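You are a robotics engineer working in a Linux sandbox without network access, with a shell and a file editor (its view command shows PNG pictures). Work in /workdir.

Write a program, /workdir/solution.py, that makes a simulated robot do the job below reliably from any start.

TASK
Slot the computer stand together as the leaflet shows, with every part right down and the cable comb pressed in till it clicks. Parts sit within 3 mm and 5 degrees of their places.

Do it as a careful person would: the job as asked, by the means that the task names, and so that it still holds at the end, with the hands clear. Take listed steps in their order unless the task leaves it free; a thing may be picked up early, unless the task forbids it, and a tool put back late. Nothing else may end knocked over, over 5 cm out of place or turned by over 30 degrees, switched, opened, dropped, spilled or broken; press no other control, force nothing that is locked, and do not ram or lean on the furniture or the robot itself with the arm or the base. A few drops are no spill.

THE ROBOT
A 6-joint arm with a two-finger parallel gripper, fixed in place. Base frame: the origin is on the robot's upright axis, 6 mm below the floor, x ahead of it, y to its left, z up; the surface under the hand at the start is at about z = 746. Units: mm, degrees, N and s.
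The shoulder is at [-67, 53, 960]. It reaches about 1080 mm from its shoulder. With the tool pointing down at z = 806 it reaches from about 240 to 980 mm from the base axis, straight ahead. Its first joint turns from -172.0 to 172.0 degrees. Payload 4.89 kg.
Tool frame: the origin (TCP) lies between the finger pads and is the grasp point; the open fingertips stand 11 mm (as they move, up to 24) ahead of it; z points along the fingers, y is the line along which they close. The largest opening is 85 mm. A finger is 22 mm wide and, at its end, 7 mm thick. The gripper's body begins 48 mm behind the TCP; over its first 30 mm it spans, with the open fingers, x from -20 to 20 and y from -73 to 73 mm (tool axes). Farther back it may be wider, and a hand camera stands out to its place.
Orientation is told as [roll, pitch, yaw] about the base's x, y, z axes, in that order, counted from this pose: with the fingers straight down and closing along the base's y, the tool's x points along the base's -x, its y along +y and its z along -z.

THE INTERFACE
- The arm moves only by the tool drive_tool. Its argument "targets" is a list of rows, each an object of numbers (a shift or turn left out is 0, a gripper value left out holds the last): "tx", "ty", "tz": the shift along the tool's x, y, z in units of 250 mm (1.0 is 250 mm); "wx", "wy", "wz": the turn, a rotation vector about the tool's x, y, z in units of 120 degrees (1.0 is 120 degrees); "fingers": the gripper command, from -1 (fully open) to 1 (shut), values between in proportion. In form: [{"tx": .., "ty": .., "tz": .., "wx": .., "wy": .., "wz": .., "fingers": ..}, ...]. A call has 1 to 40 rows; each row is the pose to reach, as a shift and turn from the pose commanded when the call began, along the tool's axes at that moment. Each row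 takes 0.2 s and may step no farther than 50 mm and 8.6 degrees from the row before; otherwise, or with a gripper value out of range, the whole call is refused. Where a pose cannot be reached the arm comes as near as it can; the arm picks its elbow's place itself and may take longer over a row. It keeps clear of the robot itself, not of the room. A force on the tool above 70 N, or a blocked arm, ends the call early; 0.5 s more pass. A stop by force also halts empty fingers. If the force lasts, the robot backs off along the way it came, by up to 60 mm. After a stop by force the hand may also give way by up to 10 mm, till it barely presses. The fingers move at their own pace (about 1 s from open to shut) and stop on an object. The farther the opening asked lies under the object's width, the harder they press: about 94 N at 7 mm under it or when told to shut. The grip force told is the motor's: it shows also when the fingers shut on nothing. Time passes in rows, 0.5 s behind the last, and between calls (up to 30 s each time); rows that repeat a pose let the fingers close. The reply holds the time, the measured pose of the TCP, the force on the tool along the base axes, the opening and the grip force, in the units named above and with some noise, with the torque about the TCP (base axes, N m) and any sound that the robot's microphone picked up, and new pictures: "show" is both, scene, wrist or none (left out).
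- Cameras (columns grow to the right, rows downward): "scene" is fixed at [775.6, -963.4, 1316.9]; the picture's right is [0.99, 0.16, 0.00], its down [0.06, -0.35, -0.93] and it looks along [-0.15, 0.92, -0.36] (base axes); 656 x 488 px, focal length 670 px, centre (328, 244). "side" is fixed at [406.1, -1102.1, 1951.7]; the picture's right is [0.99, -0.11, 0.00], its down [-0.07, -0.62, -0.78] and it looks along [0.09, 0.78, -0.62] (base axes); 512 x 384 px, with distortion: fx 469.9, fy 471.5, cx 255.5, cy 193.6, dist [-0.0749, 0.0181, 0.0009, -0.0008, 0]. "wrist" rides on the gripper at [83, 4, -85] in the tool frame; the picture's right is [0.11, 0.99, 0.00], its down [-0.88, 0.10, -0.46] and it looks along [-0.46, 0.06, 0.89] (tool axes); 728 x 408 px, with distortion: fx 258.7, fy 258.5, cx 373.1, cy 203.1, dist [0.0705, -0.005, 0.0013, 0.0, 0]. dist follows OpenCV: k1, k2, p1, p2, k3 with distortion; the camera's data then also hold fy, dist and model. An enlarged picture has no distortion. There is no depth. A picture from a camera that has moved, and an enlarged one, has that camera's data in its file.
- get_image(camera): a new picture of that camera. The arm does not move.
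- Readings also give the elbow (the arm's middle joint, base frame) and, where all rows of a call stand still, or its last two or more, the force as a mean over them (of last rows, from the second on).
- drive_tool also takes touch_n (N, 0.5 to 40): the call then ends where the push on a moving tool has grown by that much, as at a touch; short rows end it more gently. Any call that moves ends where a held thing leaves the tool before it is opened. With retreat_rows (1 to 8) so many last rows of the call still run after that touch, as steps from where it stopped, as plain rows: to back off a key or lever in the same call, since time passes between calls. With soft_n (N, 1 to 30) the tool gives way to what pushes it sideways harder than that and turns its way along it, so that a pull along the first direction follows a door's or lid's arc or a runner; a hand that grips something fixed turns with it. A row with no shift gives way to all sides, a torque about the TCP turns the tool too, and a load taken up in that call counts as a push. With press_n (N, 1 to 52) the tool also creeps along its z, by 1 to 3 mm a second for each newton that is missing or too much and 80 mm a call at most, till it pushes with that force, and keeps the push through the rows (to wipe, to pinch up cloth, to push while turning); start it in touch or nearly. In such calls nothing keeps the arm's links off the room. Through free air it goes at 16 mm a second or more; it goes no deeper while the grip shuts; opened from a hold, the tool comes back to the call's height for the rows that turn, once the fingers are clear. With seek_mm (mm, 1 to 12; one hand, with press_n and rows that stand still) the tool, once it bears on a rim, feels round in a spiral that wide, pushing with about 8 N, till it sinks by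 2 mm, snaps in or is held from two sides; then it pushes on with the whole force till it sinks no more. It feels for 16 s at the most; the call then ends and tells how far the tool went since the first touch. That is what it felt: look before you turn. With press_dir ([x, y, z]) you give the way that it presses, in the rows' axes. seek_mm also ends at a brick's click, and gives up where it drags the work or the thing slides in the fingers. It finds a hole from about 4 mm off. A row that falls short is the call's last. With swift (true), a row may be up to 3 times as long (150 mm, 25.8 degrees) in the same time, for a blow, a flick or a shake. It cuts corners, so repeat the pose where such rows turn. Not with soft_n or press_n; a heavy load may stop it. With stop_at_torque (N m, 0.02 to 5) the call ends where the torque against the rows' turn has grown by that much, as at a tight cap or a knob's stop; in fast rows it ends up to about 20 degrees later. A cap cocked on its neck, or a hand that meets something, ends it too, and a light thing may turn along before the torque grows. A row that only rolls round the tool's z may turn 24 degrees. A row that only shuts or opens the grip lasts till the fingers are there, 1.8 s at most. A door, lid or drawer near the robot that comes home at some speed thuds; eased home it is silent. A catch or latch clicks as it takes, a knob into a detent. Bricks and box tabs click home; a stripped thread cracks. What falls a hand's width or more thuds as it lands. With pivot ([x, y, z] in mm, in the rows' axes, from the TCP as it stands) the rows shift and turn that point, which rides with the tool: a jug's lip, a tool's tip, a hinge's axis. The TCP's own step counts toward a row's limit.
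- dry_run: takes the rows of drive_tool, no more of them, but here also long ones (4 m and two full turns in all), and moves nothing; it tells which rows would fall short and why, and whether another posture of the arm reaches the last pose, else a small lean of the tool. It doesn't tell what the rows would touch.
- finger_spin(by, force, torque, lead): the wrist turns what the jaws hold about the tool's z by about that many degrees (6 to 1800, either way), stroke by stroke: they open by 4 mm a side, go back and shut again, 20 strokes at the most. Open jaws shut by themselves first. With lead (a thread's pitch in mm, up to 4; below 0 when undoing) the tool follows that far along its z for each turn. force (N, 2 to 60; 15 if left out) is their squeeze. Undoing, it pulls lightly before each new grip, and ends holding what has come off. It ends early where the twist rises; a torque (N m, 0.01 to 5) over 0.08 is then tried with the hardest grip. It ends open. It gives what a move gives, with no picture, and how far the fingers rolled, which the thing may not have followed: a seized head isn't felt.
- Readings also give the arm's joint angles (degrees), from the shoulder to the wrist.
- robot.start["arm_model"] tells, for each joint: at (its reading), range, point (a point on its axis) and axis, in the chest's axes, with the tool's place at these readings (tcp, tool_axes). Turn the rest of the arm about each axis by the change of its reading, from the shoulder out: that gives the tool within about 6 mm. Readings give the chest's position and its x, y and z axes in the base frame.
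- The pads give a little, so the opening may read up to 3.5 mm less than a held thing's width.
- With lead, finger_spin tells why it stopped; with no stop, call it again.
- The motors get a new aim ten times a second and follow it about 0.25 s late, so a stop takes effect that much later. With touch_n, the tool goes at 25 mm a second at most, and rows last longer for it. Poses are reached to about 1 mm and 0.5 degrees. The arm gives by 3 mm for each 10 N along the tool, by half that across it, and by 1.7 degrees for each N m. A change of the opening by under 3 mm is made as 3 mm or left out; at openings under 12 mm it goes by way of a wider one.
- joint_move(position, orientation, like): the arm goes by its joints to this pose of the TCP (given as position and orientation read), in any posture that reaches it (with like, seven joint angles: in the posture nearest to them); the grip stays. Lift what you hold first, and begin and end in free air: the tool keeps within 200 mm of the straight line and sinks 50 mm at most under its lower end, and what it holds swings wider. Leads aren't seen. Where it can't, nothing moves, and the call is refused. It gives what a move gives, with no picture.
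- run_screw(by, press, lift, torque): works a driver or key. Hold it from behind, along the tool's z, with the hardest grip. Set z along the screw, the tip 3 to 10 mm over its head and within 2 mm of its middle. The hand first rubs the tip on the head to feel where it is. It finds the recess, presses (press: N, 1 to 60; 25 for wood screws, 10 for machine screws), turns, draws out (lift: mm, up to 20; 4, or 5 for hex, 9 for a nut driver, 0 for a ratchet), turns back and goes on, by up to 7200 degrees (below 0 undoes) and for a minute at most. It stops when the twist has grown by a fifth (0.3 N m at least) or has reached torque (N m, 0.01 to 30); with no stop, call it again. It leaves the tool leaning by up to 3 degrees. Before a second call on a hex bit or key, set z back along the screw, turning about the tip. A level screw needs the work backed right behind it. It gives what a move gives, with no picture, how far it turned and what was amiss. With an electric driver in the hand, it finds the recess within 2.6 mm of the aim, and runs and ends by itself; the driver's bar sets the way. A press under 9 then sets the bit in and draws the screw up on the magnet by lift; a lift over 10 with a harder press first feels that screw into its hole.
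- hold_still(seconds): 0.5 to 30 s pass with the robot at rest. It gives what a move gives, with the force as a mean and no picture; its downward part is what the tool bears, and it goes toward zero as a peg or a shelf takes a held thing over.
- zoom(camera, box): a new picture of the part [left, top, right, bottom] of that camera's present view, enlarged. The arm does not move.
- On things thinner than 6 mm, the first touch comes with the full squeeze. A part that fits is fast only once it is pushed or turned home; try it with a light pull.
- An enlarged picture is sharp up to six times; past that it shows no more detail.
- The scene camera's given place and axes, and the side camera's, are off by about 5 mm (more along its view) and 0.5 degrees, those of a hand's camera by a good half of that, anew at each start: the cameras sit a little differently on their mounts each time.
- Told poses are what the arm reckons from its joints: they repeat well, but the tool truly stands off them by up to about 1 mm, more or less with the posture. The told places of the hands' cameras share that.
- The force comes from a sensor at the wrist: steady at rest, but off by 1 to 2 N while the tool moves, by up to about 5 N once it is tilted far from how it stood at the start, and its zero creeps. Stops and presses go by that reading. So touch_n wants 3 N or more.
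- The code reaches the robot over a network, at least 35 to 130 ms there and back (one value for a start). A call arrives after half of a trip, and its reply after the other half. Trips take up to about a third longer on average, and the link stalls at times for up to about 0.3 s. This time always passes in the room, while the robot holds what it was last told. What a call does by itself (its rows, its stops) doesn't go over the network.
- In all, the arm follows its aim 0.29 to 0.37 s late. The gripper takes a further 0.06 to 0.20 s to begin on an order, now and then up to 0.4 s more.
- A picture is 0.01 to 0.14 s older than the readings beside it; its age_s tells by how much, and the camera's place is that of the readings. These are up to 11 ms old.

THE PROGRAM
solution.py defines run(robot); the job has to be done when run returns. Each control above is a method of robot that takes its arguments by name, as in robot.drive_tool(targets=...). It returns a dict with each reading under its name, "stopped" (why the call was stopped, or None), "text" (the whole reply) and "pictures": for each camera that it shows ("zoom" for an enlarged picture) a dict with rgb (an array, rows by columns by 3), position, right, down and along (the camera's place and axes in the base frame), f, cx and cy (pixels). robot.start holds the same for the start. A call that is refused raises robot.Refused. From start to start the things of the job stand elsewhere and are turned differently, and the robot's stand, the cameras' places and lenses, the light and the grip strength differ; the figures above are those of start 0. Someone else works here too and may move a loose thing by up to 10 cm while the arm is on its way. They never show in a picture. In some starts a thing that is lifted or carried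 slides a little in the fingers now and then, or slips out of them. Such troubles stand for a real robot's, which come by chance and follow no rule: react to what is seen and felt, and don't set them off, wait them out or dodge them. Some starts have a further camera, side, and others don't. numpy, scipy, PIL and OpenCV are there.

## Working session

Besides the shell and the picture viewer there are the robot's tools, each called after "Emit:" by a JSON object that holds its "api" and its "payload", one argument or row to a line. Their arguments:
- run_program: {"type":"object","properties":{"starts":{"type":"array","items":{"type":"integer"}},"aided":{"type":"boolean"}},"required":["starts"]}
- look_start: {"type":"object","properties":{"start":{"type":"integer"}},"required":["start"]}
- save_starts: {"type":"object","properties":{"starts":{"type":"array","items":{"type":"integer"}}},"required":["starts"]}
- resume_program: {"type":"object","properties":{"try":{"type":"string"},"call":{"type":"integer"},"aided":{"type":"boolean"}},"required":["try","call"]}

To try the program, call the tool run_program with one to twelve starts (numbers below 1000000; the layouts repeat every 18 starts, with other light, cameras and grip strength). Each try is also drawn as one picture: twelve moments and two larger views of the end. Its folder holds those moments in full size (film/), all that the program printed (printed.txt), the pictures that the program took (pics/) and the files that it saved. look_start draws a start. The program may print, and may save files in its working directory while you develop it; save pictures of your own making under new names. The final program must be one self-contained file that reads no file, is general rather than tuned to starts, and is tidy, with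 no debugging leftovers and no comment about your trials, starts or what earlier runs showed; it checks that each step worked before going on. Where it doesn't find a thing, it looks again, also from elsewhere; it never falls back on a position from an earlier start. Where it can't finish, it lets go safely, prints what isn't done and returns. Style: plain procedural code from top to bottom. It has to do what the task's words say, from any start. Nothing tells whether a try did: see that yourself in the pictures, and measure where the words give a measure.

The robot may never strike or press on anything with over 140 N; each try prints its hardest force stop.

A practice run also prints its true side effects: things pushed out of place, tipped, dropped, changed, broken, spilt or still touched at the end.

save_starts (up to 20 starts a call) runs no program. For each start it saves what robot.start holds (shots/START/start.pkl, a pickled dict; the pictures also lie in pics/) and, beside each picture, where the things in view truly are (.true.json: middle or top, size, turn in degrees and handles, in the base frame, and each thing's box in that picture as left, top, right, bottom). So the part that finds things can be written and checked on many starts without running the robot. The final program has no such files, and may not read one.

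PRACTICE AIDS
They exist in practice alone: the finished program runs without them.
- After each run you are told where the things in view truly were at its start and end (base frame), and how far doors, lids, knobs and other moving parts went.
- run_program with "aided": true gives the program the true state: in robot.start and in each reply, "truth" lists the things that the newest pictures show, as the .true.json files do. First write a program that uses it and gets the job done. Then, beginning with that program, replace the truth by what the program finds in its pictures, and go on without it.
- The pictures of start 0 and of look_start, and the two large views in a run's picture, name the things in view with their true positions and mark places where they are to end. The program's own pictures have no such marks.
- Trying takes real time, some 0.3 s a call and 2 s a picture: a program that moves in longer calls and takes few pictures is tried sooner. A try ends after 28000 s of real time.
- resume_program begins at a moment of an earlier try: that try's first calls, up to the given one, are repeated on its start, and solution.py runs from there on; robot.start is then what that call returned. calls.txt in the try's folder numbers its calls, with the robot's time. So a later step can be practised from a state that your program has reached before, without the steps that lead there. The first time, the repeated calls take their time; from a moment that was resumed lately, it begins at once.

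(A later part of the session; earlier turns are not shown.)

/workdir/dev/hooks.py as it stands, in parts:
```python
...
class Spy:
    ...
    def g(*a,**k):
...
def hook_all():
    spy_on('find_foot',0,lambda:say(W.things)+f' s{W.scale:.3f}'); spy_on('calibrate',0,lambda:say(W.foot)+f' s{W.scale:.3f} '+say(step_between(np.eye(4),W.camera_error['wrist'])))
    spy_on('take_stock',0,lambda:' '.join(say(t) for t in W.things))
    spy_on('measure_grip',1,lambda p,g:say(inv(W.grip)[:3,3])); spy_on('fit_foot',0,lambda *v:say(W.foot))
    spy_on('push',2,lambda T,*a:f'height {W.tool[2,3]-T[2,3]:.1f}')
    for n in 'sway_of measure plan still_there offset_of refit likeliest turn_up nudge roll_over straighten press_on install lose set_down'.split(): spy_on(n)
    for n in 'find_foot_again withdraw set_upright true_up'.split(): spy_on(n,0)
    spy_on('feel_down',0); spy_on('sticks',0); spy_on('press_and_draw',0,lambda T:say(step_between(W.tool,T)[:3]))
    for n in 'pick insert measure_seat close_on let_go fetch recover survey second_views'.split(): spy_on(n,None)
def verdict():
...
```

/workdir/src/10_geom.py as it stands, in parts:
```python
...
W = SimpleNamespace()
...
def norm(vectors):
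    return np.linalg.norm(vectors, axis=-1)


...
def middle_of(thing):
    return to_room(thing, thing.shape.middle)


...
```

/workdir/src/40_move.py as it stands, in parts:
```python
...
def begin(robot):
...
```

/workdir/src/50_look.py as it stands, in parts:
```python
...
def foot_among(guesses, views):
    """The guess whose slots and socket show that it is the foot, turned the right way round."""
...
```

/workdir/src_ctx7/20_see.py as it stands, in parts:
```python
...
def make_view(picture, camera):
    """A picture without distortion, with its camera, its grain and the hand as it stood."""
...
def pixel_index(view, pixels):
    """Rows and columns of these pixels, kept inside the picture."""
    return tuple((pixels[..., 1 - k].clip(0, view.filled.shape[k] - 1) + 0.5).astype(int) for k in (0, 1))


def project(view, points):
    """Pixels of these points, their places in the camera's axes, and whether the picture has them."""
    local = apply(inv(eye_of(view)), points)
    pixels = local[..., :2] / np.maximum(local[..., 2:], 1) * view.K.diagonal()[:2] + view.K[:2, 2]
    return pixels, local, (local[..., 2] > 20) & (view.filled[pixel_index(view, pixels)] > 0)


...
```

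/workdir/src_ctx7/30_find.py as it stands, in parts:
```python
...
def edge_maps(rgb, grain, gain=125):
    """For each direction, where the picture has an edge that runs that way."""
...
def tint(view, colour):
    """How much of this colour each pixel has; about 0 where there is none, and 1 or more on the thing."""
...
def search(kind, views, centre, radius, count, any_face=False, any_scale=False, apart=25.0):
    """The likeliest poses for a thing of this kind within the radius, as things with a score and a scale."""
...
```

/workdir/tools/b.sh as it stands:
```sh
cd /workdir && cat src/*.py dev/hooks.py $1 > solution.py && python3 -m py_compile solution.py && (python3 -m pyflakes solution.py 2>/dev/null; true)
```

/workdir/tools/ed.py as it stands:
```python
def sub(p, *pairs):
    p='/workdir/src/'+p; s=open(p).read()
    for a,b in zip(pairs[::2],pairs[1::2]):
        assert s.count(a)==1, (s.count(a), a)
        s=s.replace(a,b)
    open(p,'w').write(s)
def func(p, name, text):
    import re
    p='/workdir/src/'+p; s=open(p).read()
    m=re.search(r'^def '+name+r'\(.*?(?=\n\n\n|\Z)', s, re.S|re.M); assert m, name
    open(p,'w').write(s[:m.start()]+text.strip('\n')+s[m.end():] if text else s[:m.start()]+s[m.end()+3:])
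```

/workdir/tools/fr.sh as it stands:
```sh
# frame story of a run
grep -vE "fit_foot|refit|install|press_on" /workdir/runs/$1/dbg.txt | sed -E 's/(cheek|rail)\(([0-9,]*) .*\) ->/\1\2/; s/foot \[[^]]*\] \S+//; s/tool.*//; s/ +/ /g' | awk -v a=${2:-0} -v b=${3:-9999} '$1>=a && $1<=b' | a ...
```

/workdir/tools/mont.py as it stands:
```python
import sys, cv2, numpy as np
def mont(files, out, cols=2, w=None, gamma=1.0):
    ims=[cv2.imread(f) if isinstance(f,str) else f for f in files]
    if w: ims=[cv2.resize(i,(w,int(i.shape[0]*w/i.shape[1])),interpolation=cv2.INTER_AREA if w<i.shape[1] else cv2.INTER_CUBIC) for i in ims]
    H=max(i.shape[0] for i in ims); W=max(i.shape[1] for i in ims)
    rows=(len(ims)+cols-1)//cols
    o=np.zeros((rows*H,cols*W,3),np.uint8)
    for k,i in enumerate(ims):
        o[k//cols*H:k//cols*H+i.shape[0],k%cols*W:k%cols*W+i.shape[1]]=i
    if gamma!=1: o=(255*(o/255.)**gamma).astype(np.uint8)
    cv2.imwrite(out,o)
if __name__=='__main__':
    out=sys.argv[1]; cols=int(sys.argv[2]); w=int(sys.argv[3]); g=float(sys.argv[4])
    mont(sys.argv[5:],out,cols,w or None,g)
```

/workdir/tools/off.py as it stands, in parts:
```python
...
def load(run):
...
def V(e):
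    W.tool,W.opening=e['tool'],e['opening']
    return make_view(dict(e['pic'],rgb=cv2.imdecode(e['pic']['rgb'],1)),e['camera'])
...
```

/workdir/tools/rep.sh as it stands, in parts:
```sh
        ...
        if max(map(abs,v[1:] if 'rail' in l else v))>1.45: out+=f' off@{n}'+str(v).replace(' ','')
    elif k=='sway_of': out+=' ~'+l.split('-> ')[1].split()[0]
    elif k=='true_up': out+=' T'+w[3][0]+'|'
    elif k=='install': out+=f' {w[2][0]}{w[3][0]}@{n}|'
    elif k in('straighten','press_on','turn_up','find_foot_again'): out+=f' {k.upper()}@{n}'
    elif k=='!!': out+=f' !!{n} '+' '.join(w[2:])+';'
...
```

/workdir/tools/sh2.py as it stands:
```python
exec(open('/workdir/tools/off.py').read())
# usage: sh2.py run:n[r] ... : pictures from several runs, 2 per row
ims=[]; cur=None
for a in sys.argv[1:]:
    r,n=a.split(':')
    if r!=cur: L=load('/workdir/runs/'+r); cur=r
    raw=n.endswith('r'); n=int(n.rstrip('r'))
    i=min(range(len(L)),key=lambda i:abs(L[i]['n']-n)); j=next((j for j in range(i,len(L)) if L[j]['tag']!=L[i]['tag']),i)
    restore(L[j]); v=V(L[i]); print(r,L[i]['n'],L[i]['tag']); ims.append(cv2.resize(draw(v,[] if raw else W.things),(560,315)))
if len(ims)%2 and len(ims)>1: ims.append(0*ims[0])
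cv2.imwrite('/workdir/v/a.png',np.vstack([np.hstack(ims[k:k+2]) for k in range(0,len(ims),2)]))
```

```bash
cd /workdir; python3 - <<'E'
exec(open('tools/ed.py').read())
sub('../dev/hooks.py', "withdraw set_upright true_up'", "withdraw true_up'", "'pick insert", "'set_upright pick insert")
sub('../tools/rep.sh', "    elif k=='sway_of': out+=' ~'+l.split('-> ')[1].split()[0]\n", "    elif k=='sway_of':\n        S.append(float(l.split('-> ')[1].split()[0]))\n        if len(S)%2==0 and (abs(S[-1]+S[-2])>1.75 or abs(S[-1]-S[-2])>1.2): out+=f' ~{S[-2]}/{S[-1]}'\n", "out=''", "out='';S=[]")
E
sh tools/b.sh
```

```text
(no output)
```

Emit:
{"api": "run_program", "payload": {
  "starts": [101,104,119,120,121,122,123,124,125,126,127,128],
  "aided": true
}}

```text
start 101: the program ran to its end; ended at 1070 s after 768 calls; force stops 0; side effects: none; picture: runs/051_start101/film.png
truly, at the start (base frame, mm): stand foot middle [746.0, 285.0, 745.0], turned 34.0 degrees; side cheek middle [484.0, 622.0, 799.0], turned -54.0 degrees; side cheek middle [512.0, 582.0, 799.0], turned -54.0 degrees; slotted rail middle [929.0, 13.0, 757.0], turned -133.0 degrees; plain rail middle [861.0, 46.0, 757.0], turned -135.0 degrees; slotted rail middle [815.0, 112.0, 757.0], turned -137.0 degrees; front stop middle [474.0, 376.0, 756.0], turned -125.0 degrees; front stop middle [576.0, 494.0, 762.0], turned 126.0 degrees; rest pad middle [771.0, 705.0, 748.0], turned -158.0 degrees; rest pad middle [541.0, 542.0, 753.0], turned 126.0 degrees; cable comb middle [705.0, 507.0, 747.0], turned 66.0 degrees; cheek rack middle [533.0, 554.0, 745.0], turned -54.0 degrees
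truly, at the end (base frame, mm): stand foot middle [746.0, 285.0, 745.0], turned 34.0 degrees; side cheek middle [669.0, 233.0, 800.0], turned 34.0 degrees; side cheek middle [824.0, 338.0, 800.0], turned 34.0 degrees; slotted rail middle [710.0, 341.0, 842.0], turned -146.0 degrees; plain rail middle [747.0, 285.0, 820.0], turned -146.0 degrees; slotted rail middle [784.0, 230.0, 797.0], turned -146.0 degrees; front stop middle [739.0, 199.0, 818.0], turned -146.0 degrees; front stop middle [829.0, 260.0, 818.0], turned -145.0 degrees; rest pad middle [665.0, 311.0, 855.0], turned -146.0 degrees; rest pad middle [755.0, 371.0, 855.0], turned 34.0 degrees; cable comb middle [765.0, 257.0, 756.0], turned 34.0 degrees; cheek rack middle [532.0, 554.0, 745.0], turned -54.0 degrees
The stand is together.

start 104: the program ran to its end; ended at 1288 s after 951 calls; force stops 0; side effects: none; picture: runs/051_start104/film.png
truly, at the start (base frame, mm): stand foot middle [470.0, 475.0, 750.0], turned -36.0 degrees; side cheek middle [100.0, 623.0, 809.0], turned -36.0 degrees; side cheek middle [143.0, 591.0, 809.0], turned -36.0 degrees; slotted rail middle [692.0, 229.0, 762.0], turned -134.0 degrees; plain rail middle [755.0, 180.0, 762.0], turned -122.0 degrees; slotted rail middle [654.0, 262.0, 762.0], turned -128.0 degrees; front stop middle [237.0, 384.0, 763.0], turned 164.0 degrees; front stop middle [239.0, 522.0, 769.0], turned 144.0 degrees; rest pad middle [273.0, 683.0, 753.0], turned -145.0 degrees; rest pad middle [187.0, 560.0, 759.0], turned 144.0 degrees; cable comb middle [539.0, 605.0, 751.0], turned 144.0 degrees; cheek rack middle [174.0, 569.0, 750.0], turned -36.0 degrees; door lever middle [-388.0, 501.0, 1022.0], turned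 to -0.0 degrees (shut 0.0, open 40.0)
truly, at the end (base frame, mm): stand foot middle [471.0, 475.0, 750.0], turned -36.0 degrees; side cheek middle [553.0, 415.0, 810.0], turned -36.0 degrees; side cheek middle [388.0, 535.0, 810.0], turned -36.0 degrees; slotted rail middle [514.0, 534.0, 856.0], turned 144.0 degrees; plain rail middle [471.0, 475.0, 831.0], turned 144.0 degrees; slotted rail middle [428.0, 417.0, 806.0], turned -36.0 degrees; front stop middle [381.0, 451.0, 830.0], turned 144.0 degrees; front stop middle [476.0, 382.0, 830.0], turned -36.0 degrees; rest pad middle [562.0, 499.0, 870.0], turned 144.0 degrees; rest pad middle [466.0, 568.0, 870.0], turned -36.0 degrees; cable comb middle [448.0, 445.0, 763.0], turned 144.0 degrees; computer stand leaflet middle [659.0, 670.0, 874.0], turned -41.0 degrees; rail board middle [692.0, 229.0, 745.0], turned -38.0 degrees
truly, parts that move: door lever turns from 0 (shut) to 40 (open) degrees: -0 at the start, -0 to -0 on the way, -0 at the end
The stand is together.

start 119: the program ran to its end; ended at 1072 s after 713 calls; force stops 0; side effects: none; picture: runs/051_start119/film.png
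truly, at the start (base frame, mm): stand foot middle [746.0, 285.0, 745.0], turned 34.0 degrees; side cheek middle [484.0, 622.0, 799.0], turned -54.0 degrees; side cheek middle [512.0, 582.0, 799.0], turned -54.0 degrees; slotted rail middle [929.0, 13.0, 757.0], turned -133.0 degrees; plain rail middle [861.0, 46.0, 757.0], turned -135.0 degrees; slotted rail middle [815.0, 112.0, 757.0], turned -137.0 degrees; front stop middle [474.0, 376.0, 756.0], turned -125.0 degrees; front stop middle [576.0, 494.0, 762.0], turned 126.0 degrees; rest pad middle [771.0, 705.0, 748.0], turned -158.0 degrees; rest pad middle [541.0, 542.0, 753.0], turned 126.0 degrees; cable comb middle [705.0, 507.0, 747.0], turned 66.0 degrees; cheek rack middle [533.0, 554.0, 745.0], turned -54.0 degrees
truly, at the end (base frame, mm): stand foot middle [752.0, 288.0, 745.0], turned 34.0 degrees; side cheek middle [675.0, 236.0, 800.0], turned 34.0 degrees; side cheek middle [830.0, 341.0, 800.0], turned 34.0 degrees; slotted rail middle [715.0, 344.0, 842.0], turned -146.0 degrees; plain rail middle [752.0, 289.0, 820.0], turned -146.0 degrees; slotted rail middle [790.0, 233.0, 797.0], turned -146.0 degrees; front stop middle [745.0, 203.0, 818.0], turned -146.0 degrees; front stop middle [835.0, 264.0, 818.0], turned -146.0 degrees; rest pad middle [670.0, 314.0, 855.0], turned -146.0 degrees; rest pad middle [760.0, 375.0, 855.0], turned 34.0 degrees; cable comb middle [771.0, 260.0, 756.0], turned 34.0 degrees; cheek rack middle [533.0, 554.0, 745.0], turned -54.0 degrees
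The stand is together.

start 120: the program ran to its end; ended at 1195 s after 757 calls; force stops 0; side effects: none; picture: runs/051_start120/film.png
truly, at the start (base frame, mm): stand foot middle [579.0, 300.0, 754.0], turned 35.0 degrees; side cheek middle [333.0, 598.0, 808.0], turned -23.0 degrees; side cheek middle [378.0, 578.0, 808.0], turned -23.0 degrees; slotted rail middle [821.0, 62.0, 765.0], turned -151.0 degrees; plain rail middle [790.0, 100.0, 765.0], turned 26.0 degrees; slotted rail middle [741.0, 174.0, 765.0], turned 24.0 degrees; front stop middle [264.0, 413.0, 765.0], turned -115.0 degrees; front stop middle [479.0, 536.0, 771.0], turned 157.0 degrees; rest pad middle [373.0, 311.0, 756.0], turned 85.0 degrees; rest pad middle [424.0, 559.0, 762.0], turned 157.0 degrees; cable comb middle [513.0, 645.0, 771.0], turned 85.0 degrees; cheek rack middle [410.0, 565.0, 753.0], turned -23.0 degrees; door lever middle [-244.0, 615.0, 1026.0], turned to -0.0 degrees (shut 0.0, open 40.0)
truly, at the end (base frame, mm): stand foot middle [579.0, 301.0, 754.0], turned 35.0 degrees; side cheek middle [502.0, 247.0, 809.0], turned 35.0 degrees; side cheek middle [656.0, 355.0, 809.0], turned 35.0 degrees; slotted rail middle [541.0, 356.0, 851.0], turned -145.0 degrees; plain rail middle [580.0, 301.0, 829.0], turned 35.0 degrees; slotted rail middle [618.0, 246.0, 806.0], turned 35.0 degrees; front stop middle [573.0, 214.0, 827.0], turned -145.0 degrees; front stop middle [662.0, 277.0, 827.0], turned -145.0 degrees; rest pad middle [495.0, 328.0, 871.0], turned 35.0 degrees; rest pad middle [399.0, 570.0, 772.0], turned -53.0 degrees; cable comb middle [599.0, 272.0, 765.0], turned 35.0 degrees; cheek rack middle [410.0, 565.0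, 753.0], turned -23.0 degrees
truly, parts that move: door lever turns from 0 (shut) to 40 (open) degrees: -0 at the start, -0 to -0 on the way, -0 at the end
Stopped at the first pad: the arm was stopped on its way.
Not done: first pad, second pad
The hand could not withdraw: the arm was stopped on its way.

start 121: the program ran to its end; ended at 962 s after 691 calls; force stops 0; side effects: none; picture: runs/051_start121/film.png
truly, at the start (base frame, mm): stand foot middle [613.0, 393.0, 746.0], turned -32.0 degrees; side cheek middle [341.0, 666.0, 804.0], turned -40.0 degrees; side cheek middle [382.0, 632.0, 804.0], turned -40.0 degrees; slotted rail middle [730.0, 75.0, 757.0], turned 35.0 degrees; plain rail middle [693.0, 160.0, 757.0], turned -137.0 degrees; slotted rail middle [766.0, 41.0, 757.0], turned -148.0 degrees; front stop middle [343.0, 782.0, 758.0], turned 106.0 degrees; front stop middle [473.0, 558.0, 764.0], turned 140.0 degrees; rest pad middle [464.0, 293.0, 748.0], turned -86.0 degrees; rest pad middle [423.0, 598.0, 755.0], turned 138.0 degrees; cable comb middle [449.0, 417.0, 747.0], turned 150.0 degrees; rail board middle [731.0, 99.0, 741.0], turned -54.0 degrees
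truly, at the end (base frame, mm): stand foot middle [613.0, 392.0, 746.0], turned -32.0 degrees; side cheek middle [699.0, 339.0, 805.0], turned -32.0 degrees; side cheek middle [526.0, 445.0, 805.0], turned -32.0 degrees; slotted rail middle [575.0, 331.0, 801.0], turned 148.0 degrees; plain rail middle [613.0, 392.0, 826.0], turned 148.0 degrees; slotted rail middle [651.0, 454.0, 851.0], turned 148.0 degrees; front stop middle [525.0, 361.0, 825.0], turned -32.0 degrees; front stop middle [625.0, 300.0, 825.0], turned 148.0 degrees; rest pad middle [700.0, 424.0, 865.0], turned 149.0 degrees; rest pad middle [601.0, 485.0, 865.0], turned 148.0 degrees; cable comb middle [593.0, 360.0, 758.0], turned 148.0 degrees; computer stand leaflet middle [822.0, 568.0, 869.0], turned -56.0 degrees; rail board middle [731.0, 99.0, 741.0], turned -54.0 degrees
The stand is together.

start 122: the program ran to its end; ended at 1087 s after 800 calls; force stops 0; side effects: none; picture: runs/051_start122/film.png
truly, at the start (base frame, mm): stand foot middle [470.0, 475.0, 750.0], turned -36.0 degrees; side cheek middle [100.0, 623.0, 809.0], turned -36.0 degrees; side cheek middle [143.0, 591.0, 809.0], turned -36.0 degrees; slotted rail middle [692.0, 229.0, 762.0], turned -134.0 degrees; plain rail middle [755.0, 180.0, 762.0], turned -122.0 degrees; slotted rail middle [654.0, 262.0, 762.0], turned -128.0 degrees; front stop middle [237.0, 384.0, 763.0], turned 164.0 degrees; front stop middle [239.0, 522.0, 769.0], turned 144.0 degrees; rest pad middle [273.0, 683.0, 753.0], turned -145.0 degrees; rest pad middle [187.0, 560.0, 759.0], turned 144.0 degrees; cable comb middle [544.0, 593.0, 751.0], turned 147.0 degrees; cheek rack middle [174.0, 569.0, 750.0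], turned -36.0 degrees
truly, at the end (base frame, mm): stand foot middle [471.0, 475.0, 750.0], turned -36.0 degrees; side cheek middle [554.0, 416.0, 810.0], turned -36.0 degrees; side cheek middle [389.0, 535.0, 810.0], turned -36.0 degrees; slotted rail middle [514.0, 534.0, 856.0], turned 144.0 degrees; plain rail middle [472.0, 475.0, 831.0], turned 144.0 degrees; slotted rail middle [428.0, 416.0, 806.0], turned -36.0 degrees; front stop middle [381.0, 451.0, 830.0], turned 144.0 degrees; front stop middle [476.0, 382.0, 830.0], turned -35.0 degrees; rest pad middle [562.0, 500.0, 870.0], turned 145.0 degrees; rest pad middle [466.0, 569.0, 870.0], turned -36.0 degrees; cable comb middle [449.0, 445.0, 763.0], turned 144.0 degrees; computer stand leaflet middle [659.0, 670.0, 874.0], turned -41.0 degrees; rail board middle [692.0, 229.0, 745.0], turned -38.0 degrees
The stand is together.

start 123: the program ran to its end; ended at 911 s after 627 calls; force stops 0; side effects: none; picture: runs/051_start123/film.png
truly, at the start (base frame, mm): stand foot middle [688.0, 379.0, 749.0], turned -43.0 degrees; side cheek middle [392.0, 641.0, 808.0], turned -44.0 degrees; side cheek middle [431.0, 603.0, 808.0], turned -44.0 degrees; slotted rail middle [816.0, 120.0, 761.0], turned 44.0 degrees; plain rail middle [786.0, 165.0, 761.0], turned -140.0 degrees; slotted rail middle [871.0, 113.0, 761.0], turned -137.0 degrees; front stop middle [494.0, 337.0, 761.0], turned 109.0 degrees; front stop middle [517.0, 521.0, 768.0], turned 136.0 degrees; rest pad middle [517.0, 274.0, 752.0], turned 153.0 degrees; rest pad middle [470.0, 566.0, 758.0], turned -45.0 degrees; cable comb middle [591.0, 372.0, 769.0], turned -119.0 degrees; cheek rack middle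 [458.0, 577.0, 748.0], turned -44.0 degrees; door lever middle [-161.0, 669.0, 1020.0], turned to -0.0 degrees (shut 0.0, open 40.0)
truly, at the end (base frame, mm): stand foot middle [688.0, 379.0, 749.0], turned -43.0 degrees; side cheek middle [763.0, 309.0, 809.0], turned -43.0 degrees; side cheek middle [614.0, 449.0, 809.0], turned -43.0 degrees; slotted rail middle [638.0, 326.0, 805.0], turned 137.0 degrees; plain rail middle [689.0, 380.0, 830.0], turned 137.0 degrees; slotted rail middle [739.0, 433.0, 855.0], turned 137.0 degrees; front stop middle [682.0, 286.0, 829.0], turned -43.0 degrees; front stop middle [595.0, 367.0, 829.0], turned 137.0 degrees; rest pad middle [782.0, 392.0, 869.0], turned 137.0 degrees; rest pad middle [696.0, 473.0, 869.0], turned -43.0 degrees; cable comb middle [663.0, 352.0, 761.0], turned 137.0 degrees; cheek rack middle [458.0, 577.0, 748.0], turned -44.0 degrees
truly, parts that move: door lever turns from 0 (shut) to 40 (open) degrees: -0 at the start, -0 to -0 on the way, -0 at the end
The stand is together.

start 124: the program ran to its end; ended at 832 s after 619 calls; force stops 0; side effects: none; picture: runs/051_start124/film.png
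truly, at the start (base frame, mm): stand foot middle [598.0, 379.0, 740.0], turned -53.0 degrees; side cheek middle [374.0, 692.0, 796.0], turned -75.0 degrees; side cheek middle [386.0, 642.0, 796.0], turned -75.0 degrees; slotted rail middle [725.0, 116.0, 751.0], turned -125.0 degrees; plain rail middle [772.0, 98.0, 751.0], turned -122.0 degrees; slotted rail middle [656.0, 145.0, 751.0], turned -139.0 degrees; front stop middle [329.0, 783.0, 751.0], turned 111.0 degrees; front stop middle [414.0, 535.0, 757.0], turned 105.0 degrees; rest pad middle [401.0, 399.0, 742.0], turned -120.0 degrees; rest pad middle [399.0, 593.0, 748.0], turned 105.0 degrees; cable comb middle [473.0, 608.0, 757.0], turned 130.0 degrees
truly, at the end (base frame, mm): stand foot middle [599.0, 379.0, 740.0], turned -53.0 degrees; side cheek middle [656.0, 302.0, 797.0], turned -54.0 degrees; side cheek middle [542.0, 457.0, 797.0], turned -53.0 degrees; slotted rail middle [654.0, 420.0, 840.0], turned 126.0 degrees; plain rail middle [599.0, 379.0, 816.0], turned 126.0 degrees; slotted rail middle [544.0, 338.0, 793.0], turned 126.0 degrees; front stop middle [511.0, 384.0, 815.0], turned -54.0 degrees; front stop middle [577.0, 294.0, 815.0], turned -55.0 degrees; rest pad middle [687.0, 376.0, 853.0], turned 126.0 degrees; rest pad middle [621.0, 466.0, 853.0], turned -54.0 degrees; cable comb middle [570.0, 358.0, 751.0], turned -53.0 degrees; computer stand leaflet middle [833.0, 510.0, 864.0], turned -59.0 degrees; rail board middle [717.0, 116.0, 735.0], turned -40.0 degrees
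The stand is together.

start 125: the program ran to its end; ended at 718 s after 538 calls; force stops 0; side effects: none; picture: runs/051_start125/film.png
truly, at the start (base frame, mm): stand foot middle [572.0, 509.0, 756.0], turned 73.0 degrees; side cheek middle [338.0, 805.0, 808.0], turned -39.0 degrees; side cheek middle [375.0, 776.0, 808.0], turned -39.0 degrees; slotted rail middle [741.0, 249.0, 767.0], turned 37.0 degrees; plain rail middle [687.0, 326.0, 767.0], turned -149.0 degrees; slotted rail middle [777.0, 212.0, 767.0], turned -146.0 degrees; front stop middle [538.0, 684.0, 766.0], turned -149.0 degrees; front stop middle [455.0, 710.0, 772.0], turned 141.0 degrees; rest pad middle [316.0, 562.0, 758.0], turned 166.0 degrees; rest pad middle [411.0, 746.0, 764.0], turned 141.0 degrees; cable comb middle [517.0, 575.0, 773.0], turned 38.0 degrees; rail board middle [734.0, 269.0, 752.0], turned -58.0 degrees
truly, at the end (base frame, mm): stand foot middle [572.0, 509.0, 756.0], turned 73.0 degrees; side cheek middle [546.0, 424.0, 808.0], turned 73.0 degrees; side cheek middle [598.0, 595.0, 808.0], turned 73.0 degrees; slotted rail middle [633.0, 491.0, 805.0], turned -107.0 degrees; plain rail middle [572.0, 510.0, 827.0], turned -107.0 degrees; slotted rail middle [511.0, 529.0, 848.0], turned -107.0 degrees; front stop middle [618.0, 442.0, 826.0], turned -107.0 degrees; front stop middle [649.0, 540.0, 826.0], turned -107.0 degrees; rest pad middle [526.0, 578.0, 861.0], turned -107.0 degrees; rest pad middle [496.0, 480.0, 861.0], turned 73.0 degrees; cable comb middle [604.0, 500.0, 767.0], turned 73.0 degrees; cheek rack middle [400.0, 755.0, 755.0], turned -39.0 degrees
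The stand is together.

start 126: the program ran to its end; ended at 1312 s after 941 calls; force stops 0; side effects: none; picture: runs/051_start126/film.png
truly, at the start (base frame, mm): stand foot middle [674.0, 251.0, 755.0], turned -63.0 degrees; side cheek middle [429.0, 586.0, 813.0], turned -52.0 degrees; side cheek middle [461.0, 545.0, 813.0], turned -52.0 degrees; slotted rail middle [827.0, 33.0, 767.0], turned -140.0 degrees; plain rail middle [800.0, 88.0, 767.0], turned 39.0 degrees; slotted rail middle [881.0, -13.0, 767.0], turned -125.0 degrees; front stop middle [688.0, 537.0, 767.0], turned -115.0 degrees; front stop middle [533.0, 453.0, 773.0], turned -55.0 degrees; rest pad middle [371.0, 397.0, 757.0], turned -7.0 degrees; rest pad middle [494.0, 503.0, 764.0], turned 128.0 degrees; cable comb middle [705.0, 360.0, 774.0], turned 121.0 degrees; cheek rack middle [484.0, 515.0, 754.0], turned -52.0 degrees
truly, at the end (base frame, mm): stand foot middle [675.0, 252.0, 755.0], turned -63.0 degrees; side cheek middle [721.0, 163.0, 814.0], turned -63.0 degrees; side cheek middle [630.0, 342.0, 814.0], turned -63.0 degrees; slotted rail middle [827.0, 33.0, 767.0], turned -140.0 degrees; plain rail middle [681.0, 241.0, 843.0], turned -63.0 degrees; slotted rail middle [881.0, -13.0, 767.0], turned -125.0 degrees; front stop middle [688.0, 537.0, 767.0], turned -115.0 degrees; front stop middle [533.0, 453.0, 773.0], turned -55.0 degrees; rest pad middle [371.0, 397.0, 757.0], turned -7.0 degrees; rest pad middle [494.0, 503.0, 764.0], turned 128.0 degrees; cable comb middle [643.0, 236.0, 767.0], turned 117.0 degrees; cheek rack middle [484.0, 515.0, 754.0], turned -52.0 degrees; computer stand leaflet middle [919.0, 397.0, 878.0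], turned -52.0 degrees
Stopped at the middle rail: it does not sit right.
Not done: middle rail, front rail, rear rail, first stop, second stop, first pad, second pad

start 127: the program ran to its end; ended at 44 s after 23 calls; force stops 0; side effects: none; picture: runs/051_start127/film.png
truly, at the start (base frame, mm): stand foot middle [603.0, 426.0, 739.0], turned -73.0 degrees; side cheek middle [380.0, 729.0, 794.0], turned -68.0 degrees; side cheek middle [399.0, 683.0, 794.0], turned -68.0 degrees; slotted rail middle [794.0, 148.0, 750.0], turned -152.0 degrees; plain rail middle [754.0, 208.0, 750.0], turned -157.0 degrees; slotted rail middle [758.0, 261.0, 750.0], turned 18.0 degrees; front stop middle [408.0, 401.0, 751.0], turned -12.0 degrees; front stop middle [440.0, 581.0, 757.0], turned 112.0 degrees; rest pad middle [577.0, 803.0, 742.0], turned -123.0 degrees; rest pad middle [418.0, 637.0, 748.0], turned 112.0 degrees; cable comb middle [609.0, 595.0, 741.0], turned -99.0 degrees; rail board middle [775.0, 211.0, 735.0], turned -65.0 degrees
truly, at the end (base frame, mm): stand foot middle [603.0, 426.0, 739.0], turned -73.0 degrees; side cheek middle [380.0, 729.0, 794.0], turned -68.0 degrees; side cheek middle [399.0, 683.0, 794.0], turned -68.0 degrees; slotted rail middle [794.0, 148.0, 750.0], turned -152.0 degrees; plain rail middle [754.0, 208.0, 750.0], turned -157.0 degrees; slotted rail middle [758.0, 261.0, 750.0], turned 18.0 degrees; front stop middle [408.0, 401.0, 751.0], turned -12.0 degrees; front stop middle [440.0, 581.0, 757.0], turned 112.0 degrees; rest pad middle [577.0, 803.0, 742.0], turned -123.0 degrees; rest pad middle [418.0, 637.0, 748.0], turned 112.0 degrees; cable comb middle [609.0, 595.0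, 741.0], turned -99.0 degrees
Stopped at the foot: the foot could not be measured.
Not done: cable comb, first cheek, second cheek, middle rail, front rail, rear rail, first stop, second stop, first pad, second pad

start 128: the program ran to its end; ended at 1050 s after 769 calls; force stops 0; side effects: none; picture: runs/051_start128/film.png
truly, at the start (base frame, mm): stand foot middle [592.0, 427.0, 753.0], turned 138.0 degrees; side cheek middle [277.0, 668.0, 805.0], turned -43.0 degrees; side cheek middle [311.0, 636.0, 805.0], turned -43.0 degrees; slotted rail middle [790.0, 156.0, 764.0], turned -134.0 degrees; plain rail middle [686.0, 247.0, 764.0], turned 46.0 degrees; slotted rail middle [725.0, 206.0, 764.0], turned -143.0 degrees; front stop middle [418.0, 330.0, 764.0], turned 106.0 degrees; front stop middle [387.0, 566.0, 770.0], turned 137.0 degrees; rest pad middle [141.0, 647.0, 756.0], turned -146.0 degrees; rest pad middle [346.0, 604.0, 761.0], turned 137.0 degrees; cable comb middle [403.0, 419.0, 755.0], turned 98.0 degrees; cheek rack middle [335.0, 613.0, 753.0], turned -43.0 degrees
truly, at the end (base frame, mm): stand foot middle [593.0, 427.0, 753.0], turned 138.0 degrees; side cheek middle [527.0, 487.0, 806.0], turned 138.0 degrees; side cheek middle [659.0, 368.0, 806.0], turned 138.0 degrees; slotted rail middle [550.0, 380.0, 846.0], turned 138.0 degrees; plain rail middle [592.0, 427.0, 824.0], turned -42.0 degrees; slotted rail middle [635.0, 475.0, 803.0], turned 138.0 degrees; front stop middle [674.0, 441.0, 823.0], turned -42.0 degrees; front stop middle [597.0, 509.0, 823.0], turned 138.0 degrees; rest pad middle [511.0, 415.0, 858.0], turned 138.0 degrees; rest pad middle [588.0, 346.0, 858.0], turned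 -42.0 degrees; cable comb middle [615.0, 452.0, 764.0], turned -42.0 degrees; rail board middle [732.0, 213.0, 749.0], turned -41.0 degrees; computer stand leaflet middle [735.0, 635.0, 878.0], turned -40.0 degrees
The stand is together.
```

```bash
cd /workdir && sh tools/rep.sh 051
```

```text
== 051_start101
m0.94  s0.985 | cc@79| f2.0 p0.4 fc@119| sc@159| f5.8 p0.1 ~1.3/0.9 mr@237| f5.3 p0.3 ~0.1/2.1 fr@316| ~1.2/0.9 ~0.9/0.9 rr@396| PRESS_ON@438 ~3.5/3.2 mr@484| off@492[1.7,0.2,2.3,-0.0,-0.7,0.2] PRESS_ON@512 ~1.2/1.2 fr@557| rr@565| mr@573| fr@581| rr@589| TT| f8.1 f8.1 fs@634| ss@667| fp@700| sp@733| mr@750| fr@758| rr@766| TT|
  768 VERDICT 10 worst 1.8 real 1117 robot 906 cpu 104 pics 340 clock 1069
== 051_start104
m0.94  s1.072 | TURN_UP@69 f3.1 p-0.5 PRESS_ON@119 cc@125| !!140 measure_seat it slipped out of the fingers; f7.5 p0.2 fc@201| f5.6 p0.6 sc@243| mr@293| fr@343| PRESS_ON@412 PRESS_ON@447 rr@463| mr@471| fr@479| PRESS_ON@505 ~0.9/0.9 rr@546| mr@554| fr@562| PRESS_ON@589 rr@605| mr@613| fr@621| rr@629| TT| f10.8 fs@672| ss@704| off@737[3.9,0.0,0.0,-0.0,0.0,0.2] p0.1 STRAIGHTEN@752 fp@758| sp@792| ~3.0/3.1 ~-2.2/-2.2 mr@851| fr@859| rr@867| mr@875| fr@883| off@891[-0.7,0.2,1.5,0.0,0.2,-0.0] PRESS_ON@909 rr@925| mr@933| fr@941| rr@949| TT|
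  951 VERDICT 10 worst 1.1 real 1258 robot 1026 cpu 129 pics 435 clock 1288
== 051_start119
m0.94  s0.984 | cc@82| fc@119| sc@158| f10.0 p-0.0 mr@205| fr@254| !!272 measure_seat it slipped out of the fingers; TURN_UP@319 f7.3 p1.0 ~-2.9/-0.8 ~2.2/1.9 rr@418| off@426[-1.3,-0.2,3.5,-0.0,-2.5,0.1] PRESS_ON@451 ~-1.7/0.2 mr@466| off@474[1.0,-0.2,2.9,0.0,2.0,-0.3] PRESS_ON@499 ~-1.8/0.1 fr@514| rr@522| mr@530| fr@538| rr@546| TT| f1.0 P!0.9 fs@581| ss@614| fp@647| sp@680| mr@695| fr@703| rr@711| TT|
  713 VERDICT 10 worst 1.4 real 1068 robot 861 cpu 108 pics 294 clock 1072
== 051_start120
m0.93  s0.990 | cc@81| f2.4 P!1.3 fc@122| sc@160| mr@205| ~2.4/2.8 fr@278| rr@326| mr@334| fr@342| rr@350| TT| fs@383| ss@416| f15.2 P!15.2 P!15.1 P!15.1 P!15.1 P!15.1 !!476 offset_of it did not stay in its seat; notthere@500:pad notthere@546:pad notthere@550:pad notthere@576:pad !!588 measure_seat it slipped out of the fingers; notthere@621:pad notthere@628:pad notthere@674:pad notthere@678:pad notthere@683:pad !!708 measure the arm was stopped on its way; !!712 second_views the arm was stopped on its way;(rep) !!755 install GiveUp the arm was stopped on its way; !!756 withdraw the arm was stopped on its way;
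  757 VERDICT 10 worst 276.8 pad[1.0, 2.9, 6.1]t41 pad[-48.2, 256.3, -92.9]t180 real 1101 robot 819 cpu 170 pics 304 clock 1194
== 051_start121
m0.86  s1.068 | cc@83| f6.6 p0.0 fc@125| f2.7 p0.3 sc@166| mr@214| fr@265| !!282 measure_seat it slipped out of the fingers; ~1.3/0.9 rr@381| mr@389| fr@397| off@405[-1.1,-0.1,1.8,0.0,-0.0,0.1] PRESS_ON@424 off@432[-0.8,-0.2,1.8,0.0,0.3,0.1] rr@440| mr@448| fr@456| off@464[-0.8,-0.1,2.1,-0.0,0.5,0.1] PRESS_ON@483 rr@499| mr@507| fr@515| off@523[-0.3,-0.1,2.0,-0.0,0.3,0.0] rr@523| TT| fs@556| ss@591| f-1.7 p-2.4 fp@625| f-1.0 p-2.7 sp@657| mr@673| fr@681| rr@689| TT|
  691 VERDICT 10 worst 1.5 real 941 robot 724 cpu 103 pics 325 clock 962
== 051_start122
m0.95  s1.072 | TURN_UP@69 TURN_UP@92 cc@125| fc@163| f6.8 P!1.2 sc@207| mr@256| fr@306| PRESS_ON@375 off@383[0.8,0.2,1.6,-0.0,-0.4,0.1] PRESS_ON@411 off@419[0.8,-0.1,1.7,-0.0,-0.5,0.1] rr@427| mr@435| fr@443| off@451[0.7,0.1,1.5,-0.0,-0.3,0.1] PRESS_ON@469 rr@485| mr@493| fr@501| off@509[0.4,0.0,1.7,-0.0,-0.4,0.1] PRESS_ON@527 off@535[0.6,-0.1,1.7,-0.0,-0.2,0.0] rr@543| mr@551| fr@559| rr@567| TT| fs@601| off@633[-0.5,-0.5,-0.0,0.0,-0.0,2.9] ss@633| fp@666| sp@700| ~2.6/0.1 ~-1.7/-1.7 mr@758| fr@766| rr@774| mr@782| fr@790| rr@798| TT|
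  800 VERDICT 10 worst 1.1 real 1101 robot 889 cpu 110 pics 364 clock 1087
== 051_start123
m0.92  s1.075 | cc@79| fc@117| sc@157| !!169 close_on the fingers met something on the way down; notthere@178:rail mr@260| fr@310| rr@359| mr@367| fr@375| rr@383| TT| off@417[2.3,0.2,0.2,0.0,-0.0,0.2] p0.1 STRAIGHTEN@432 fs@438| ss@470| fp@502| sp@534| mr@550| fr@558| PRESS_ON@586 rr@601| mr@609| fr@617| rr@625| TT|
  627 VERDICT 10 worst 1.7 real 939 robot 720 cpu 121 pics 295 clock 910
== 051_start124
m0.90  s1.012 | cc@83| fc@121| f7.9 sc@172| f4.5 p-1.5 mr@222| ~-1.4/-2.0 ~1.6/1.7 fr@316| f-0.8 p-2.0 rr@366| off@374[-0.6,-0.1,1.7,-0.0,-1.2,0.1] PRESS_ON@392 mr@408| fr@416| rr@424| mr@432| fr@440| rr@448| TT| fs@482| ss@517| fp@551| off@585[1.6,-0.2,-0.0,-0.0,0.0,-0.2] sp@585| mr@601| fr@609| rr@617| TT|
  619 VERDICT 10 worst 1.7 real 902 robot 707 cpu 89 pics 288 clock 831
== 051_start125
m0.94  s0.939 | cc@79| fc@119| sc@158| mr@207| f6.1 P!2.8 P!2.3 fr@267| !!276 pick it has moved; notthere@285:rail rr@349| mr@357| fr@365| rr@373| TT| fs@406| ss@439| fp@472| sp@504| mr@520| fr@528| rr@536| TT|
  538 VERDICT 10 worst 2.0 pad[1.9, 0.5, -0.2]t0 real 776 robot 577 cpu 88 pics 253 clock 718
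== 051_start126
m0.96  s1.051 | cc@79| f2.5 p-0.0 fc@119| sc@160| f6.8 P!3.7 P!3.7 P!3.5 P!3.8 P!3.7 off@228[8.3,0.1,8.0,0.0,-0.4,0.0] PRESS_ON@255 off@263[1.1,0.2,7.8,0.0,-0.6,0.1] f6.9 P!3.2 P!3.2 P!3.1 P!3.0 P!3.3 STRAIGHTEN@321 off@329[9.4,-0.2,7.9,-0.0,0.4,-0.1] PRESS_ON@356 off@364[1.2,-0.2,8.1,0.0,-0.2,-0.1] f6.8 P!4.6 P!4.6 P!4.3 P!4.5 P!4.5 STRAIGHTEN@421 off@429[1.7,-0.2,8.3,-0.0,0.1,-0.1] PRESS_ON@455 off@463[1.4,-0.1,7.8,0.0,-0.5,0.0] f6.8 P!5.4 P!5.4 P!4.9 P!5.0 P!5.0 STRAIGHTEN@520 off@528[2.9,-0.3,7.8,0.2,-0.6,0.0] PRESS_ON@554 off@562[1.2,-0.1,8.4,-0.0,-0.0,-0.2] f6.7 P!3.9 P!3.8 P!3.9 P!3.7 P!3.7 STRAIGHTEN@619 off@627[2.2,-0.2,8.1,-0.0,0.1,-0.1] PRESS_ON@653 FIND_FOOT_AGAIN@675 off@683[2.5,-0.1,7.9,-0.0,0.3,0.1] f6.9 P!4.3 P!4.1 P!4.2 P!4.3 P!4.1 STRAIGHTEN@741 off@749[0.9,-0.3,8.2,0.0,-0.2,-0.1] PRESS_ON@775 off@783[1.6,-0.1,8.4,-0.0,0.2,-0.2] f6.8 P!3.7 P!3.7 P!3.7 P!3.7 P!3.8 STRAIGHTEN@840 off@848[4.6,-0.3,8.0,0.2,-0.2,-0.0] PRESS_ON@874 off@882[1.4,-0.2,8.1,0.0,-0.2,0.1] f7.2 P!4.4 P!4.4 P!4.3 P!4.3 P!4.2 STRAIGHTEN@939 !!939 install GiveUp it does not sit right;
  941 VERDICT 10 worst 365.9 rail[264.0, 36.7, -67.6]t0 rail[12.5, 0.4, 8.4]t0 rail[329.5, -7.3, -92.0]t0 stop[-190.6, 211.7, -66.3]t0 stop[-185.6, 35.5, -60.3]t0 pad[-208.8, -277.3, -115.7]t0 pad[-247.9, -119.7, -108.7]t0 real 1463 robot 1266 cpu 90 pics 302 clock 1311
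== 051_start127
 !!21 calibrate the foot could not be measured;
  23 VERDICT 10 worst 344.8 cheek[-272.2, -6.8, -6.5]t0 cheek[-223.7, -17.9, -6.5]t0 rail[337.3, -4.8, -71.8]t0 rail[265.2, -2.8, -71.8]t0 rail[224.2, 31.1, -71.8]t0 stop[-32.2, -99.2, -69.5]t0 stop[-160.5, 31.0, -63.5]t0 pad[-262.5, 122.3, -119.5]t0 pad[-219.0, -103.4, -113.5]t0 comb[-134.4, 140.9, -11.7]t0 real 40 robot 21 cpu 5 pics 12 clock 43
== 051_start128
m0.90  s0.936 | cc@80| !!94 measure_seat it slipped out of the fingers; f2.3 p0.4 fc@162| f12.6 P!12.4 P!12.9 P!12.4 P!12.5 P!12.4 sc@237| mr@286| ~1.4/2.2 fr@358| f5.0 p-0.5 ~0.8/1.3 rr@431| mr@439| off@447[1.0,0.1,1.6,-0.0,1.1,0.1] PRESS_ON@465 fr@480| rr@488| mr@496| fr@504| rr@512| TT| fs@546| f11.5 f11.4 f12.2 f11.5 f11.4 f11.3 f12.1 f12.2 f3.3 P!3.1 P!3.1 P!3.1 P!3.1 P!3.0 ss@636| fp@669| f8.7 f8.6 f8.7 f8.7 f8.9 f7.8 f8.1 f8.0 f8.0 sp@736| mr@751| fr@759| rr@767| TT|
  769 VERDICT 10 worst 1.6 real 1127 robot 910 cpu 107 pics 307 clock 1049
```

```bash
cd /workdir; cut -c1-260 runs/051_start127/dbg.txt | head -3; awk '$1>=161 && $1<=228' runs/051_start126/dbg.txt | grep -v push | cut -c1-170| sed -E 's/ s0\.[0-9]+//'; python3 tools/sh2.py 051_start127:2r 051_start127:4 051_start127:6 051_start127:8
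```

```text
7 find_foot [foot(459,49,757 l0 s0.00 m0.55 h0.27 e0.54 true+144+377-18) leaflet(160,-50,880 l0 s0.39 m0.00 h0.00 e0.00)] s1.088 4s
21   !! calibrate Setback the foot could not be measured
22 withdraw
166     measure rail(800,88,767 l0 m0.82 h0.00 e0.84 true+0+0+0) -> True
166   plan rail(800,88,767 l0 m0.82 h0.00 e0.84 true+0+0+0) -> grasp at <-47,0,8.0> w21 o37 tw0 #0
169     still_there rail(800,88,767 l0 m0.95 h0.00 e0.50 true+0+0+0) -> True
175     still_there rail(800,88,766 l0 m0.93 h0.00 e0.50 true+0+0+1) -> True
181       fit_foot -> True foot(674,251,755 l0 m0.90 h0.88 e0.90 true+0+1+0)
184       measure_grip rail(671,257,882 l0 m0.89 h0.00 e0.50 true+3-6+2) [-41.    0.2   9.5]
184       refit cheek(629,340,814 l0 m0.83 h0.00 e0.50 true-1+1-0)
184       refit cheek(719,162,814 l0 m0.82 h0.00 e0.61 true+1-0-0)
186     feel_down -> 6.8
228     fit_foot -> True foot(674,252,755 l0 m0.91 h0.57 e0.72 true+0+0-0)
228   offset_of rail(678,244,843 l0 m0.89 h0.00 e0.50 true+0-0+0) -> [ 8.3  0.1  8.   0.  -0.4  0. ]
051_start127 3 find_foot
051_start127 3 find_foot
051_start127 5 find_foot
051_start127 7 find_foot
```

View /workdir/v/a.png

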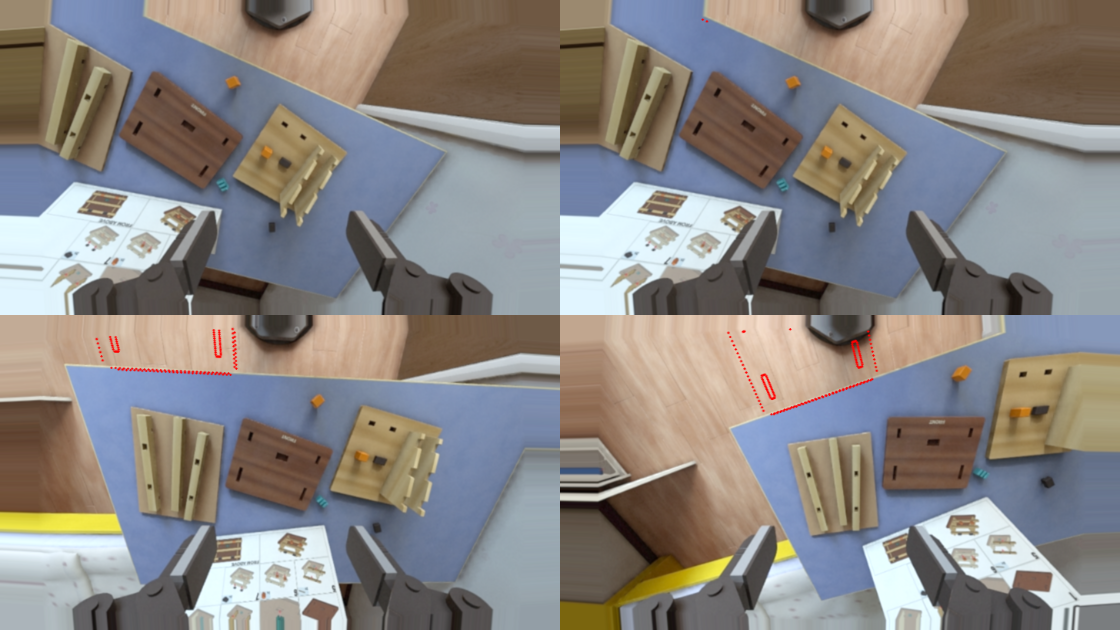

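```bash
cd /workdir && cat > tools/t_ff.py <<'E'
exec(open('/workdir/tools/off.py').read())
import os
def first(run):
    f=open(run+'/log.pkl','rb'); start=pickle.load(f); L=[]
    while True:
        try: e=pickle.load(f)
        except EOFError: break
        if e['tag']!='find_foot': break
        L.append(e)
    begin(types.SimpleNamespace(start=start)); return L
if __name__=='__main__':
  for run in sorted(sum((glob.glob('/workdir/runs/'+a+'*') for a in sys.argv[2:]),[])):
    L=first(run); out=''
    tf=[t for e in L for t in e['truth'] or [] if t['name']=='stand foot']
    if not tf: continue
    tf=tf[0]; c=np.array(tf['centre'])
    for seed in range(int(sys.argv[1])):
        begin(W.robot); W.random=np.random.default_rng(seed)
        scene = make_view(W.robot.start['pictures']['scene'], 'scene'); views=[V(e) for e in L[:3]]
        eye, ray = scene.told[:3, 3], scene.told[:3, 2]; spot=eye + ray * (W.table - eye[2]) / ray[2]
        if 'PRE' in globals(): PRE(views)
        G=search('foot', views, spot, 650, 4, any_scale=True); sc=[(g.score,norm((middle_of(g)-c)[:2])<25) for g in G]
        foot=foot_among(G,views)
        out+=' ['+' '.join('%.2f%s'%(s,'*'*k) for s,k in sc[:3])+'] '+('m%.2f h%.2f %s'%(foot.match,foot.holes,'ok' if norm((middle_of(foot)-c)[:2])<25 else 'WRONG') if foot else 'none')
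    t=[np.median(tint(v,'wood')[pixel_index(v,project(v,c+np.c_[W.random.uniform(-60,60,(50,2)),[8]*50])[0])]) for v in views]
    print(run[-12:],'tint',np.round(t,2),'d%.0f'%norm((spot-c)[:2]),out,flush=True)
E
python3 tools/t_ff.py 2 051
```

```text
Traceback (most recent call last):
  File "/workdir/tools/t_ff.py", line 24, in <module>
    out+=' ['+' '.join('%.2f%s'%(s,'*'*k) for s,k in sc[:3])+'] '+('m%.2f h%.2f %s'%(foot.match,foot.holes,'ok' if norm((middle_of(foot)-c)[:2])<25 else 'WRONG') if foot else 'none')
              ~~~~~~~~^^^^^^^^^^^^^^^^^^^^^^^^^^^^^^^^^^^^^^
  File "/workdir/tools/t_ff.py", line 24, in <genexpr>
    out+=' ['+' '.join('%.2f%s'%(s,'*'*k) for s,k in sc[:3])+'] '+('m%.2f h%.2f %s'%(foot.match,foot.holes,'ok' if norm((middle_of(foot)-c)[:2])<25 else 'WRONG') if foot else 'none')
                                   ~~~^~
TypeError: can't multiply sequence by non-int of type 'numpy.bool'
```

```bash
cd /workdir && sed -i "s/'\*'\*k/'*'*int(k)/" tools/t_ff.py && python3 tools/t_ff.py 2 051
```

```text
051_start101 tint [1. 1. 1.] d168  [0.64* 0.48 0.47] m0.65 h0.67 ok [0.71* 0.50 0.46] m0.65 h0.67 ok
051_start104 tint [1. 1. 1.] d364  [0.59* 0.41 0.40] m0.82 h0.68 ok [0.70* 0.41 0.39] m0.82 h0.68 ok
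051_start119 tint [1. 1. 1.] d218  [0.47* 0.37 0.37] m0.63 h0.61 ok [0.48* 0.39 0.38] m0.63 h0.61 ok
051_start120 tint [1. 1. 1.] d230  [0.67* 0.49 0.48] m0.91 h0.77 ok [0.68* 0.49 0.48] m0.91 h0.77 ok
051_start121 tint [1. 1. 1.] d171  [0.50* 0.44 0.42] m0.78 h0.76 ok [0.57* 0.44 0.41] m0.78 h0.76 ok
051_start122 tint [1. 1. 1.] d115  [0.69* 0.43 0.42] m0.86 h0.78 ok [0.75* 0.45 0.42] m0.86 h0.78 ok
051_start123 tint [1. 1. 1.] d457  [0.65* 0.46 0.45] m0.65 h0.64 ok [0.67* 0.48 0.45] m0.65 h0.64 ok
051_start124 tint [1. 1. 1.] d141  [0.73* 0.46 0.44*] m0.65 h0.76 ok [0.60* 0.47 0.41] m0.65 h0.76 ok
051_start125 tint [1. 1. 1.] d464  [0.77* 0.49 0.43] m0.72 h0.78 ok [0.59* 0.48 0.46] m0.72 h0.78 ok
051_start126 tint [1. 1. 1.] d194  [0.67* 0.41 0.38] m0.63 h0.66 ok [0.66* 0.41 0.40] m0.63 h0.66 ok
051_start127 tint [1. 1. 1.] d210  [0.44 0.42 0.42] m0.55 h0.27 WRONG [0.41 0.41 0.41] m0.44 h0.31 WRONG
051_start128 tint [1. 1. 1.] d190  [0.72* 0.45 0.41] m0.65 h0.60 ok [0.69* 0.44 0.40] m0.65 h0.60 ok
```

```bash
cd /workdir && cat > /tmp/t.py <<'E'
import sys
sys.argv=['x','3','051_start127']
def PRE(v): W.table=732.
exec(open('/workdir/tools/t_ff.py').read())
v=views[1]; E=edge_maps(v.rgb,v.grain).max(0); cv2.imwrite('/workdir/v/a.png',np.vstack([v.rgb[...,::-1],np.dstack([E*255]*3)]).astype(np.uint8)); print(v.grain)
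E
python3 /tmp/t.py
```

```text
051_start127 tint [1. 1. 1.] d210  [0.69* 0.44 0.42] m0.51 h0.68 ok [0.70* 0.45 0.44] m0.51 h0.68 ok [0.58* 0.46 0.42] m0.52 h0.68 ok
0.8364288806915283
```

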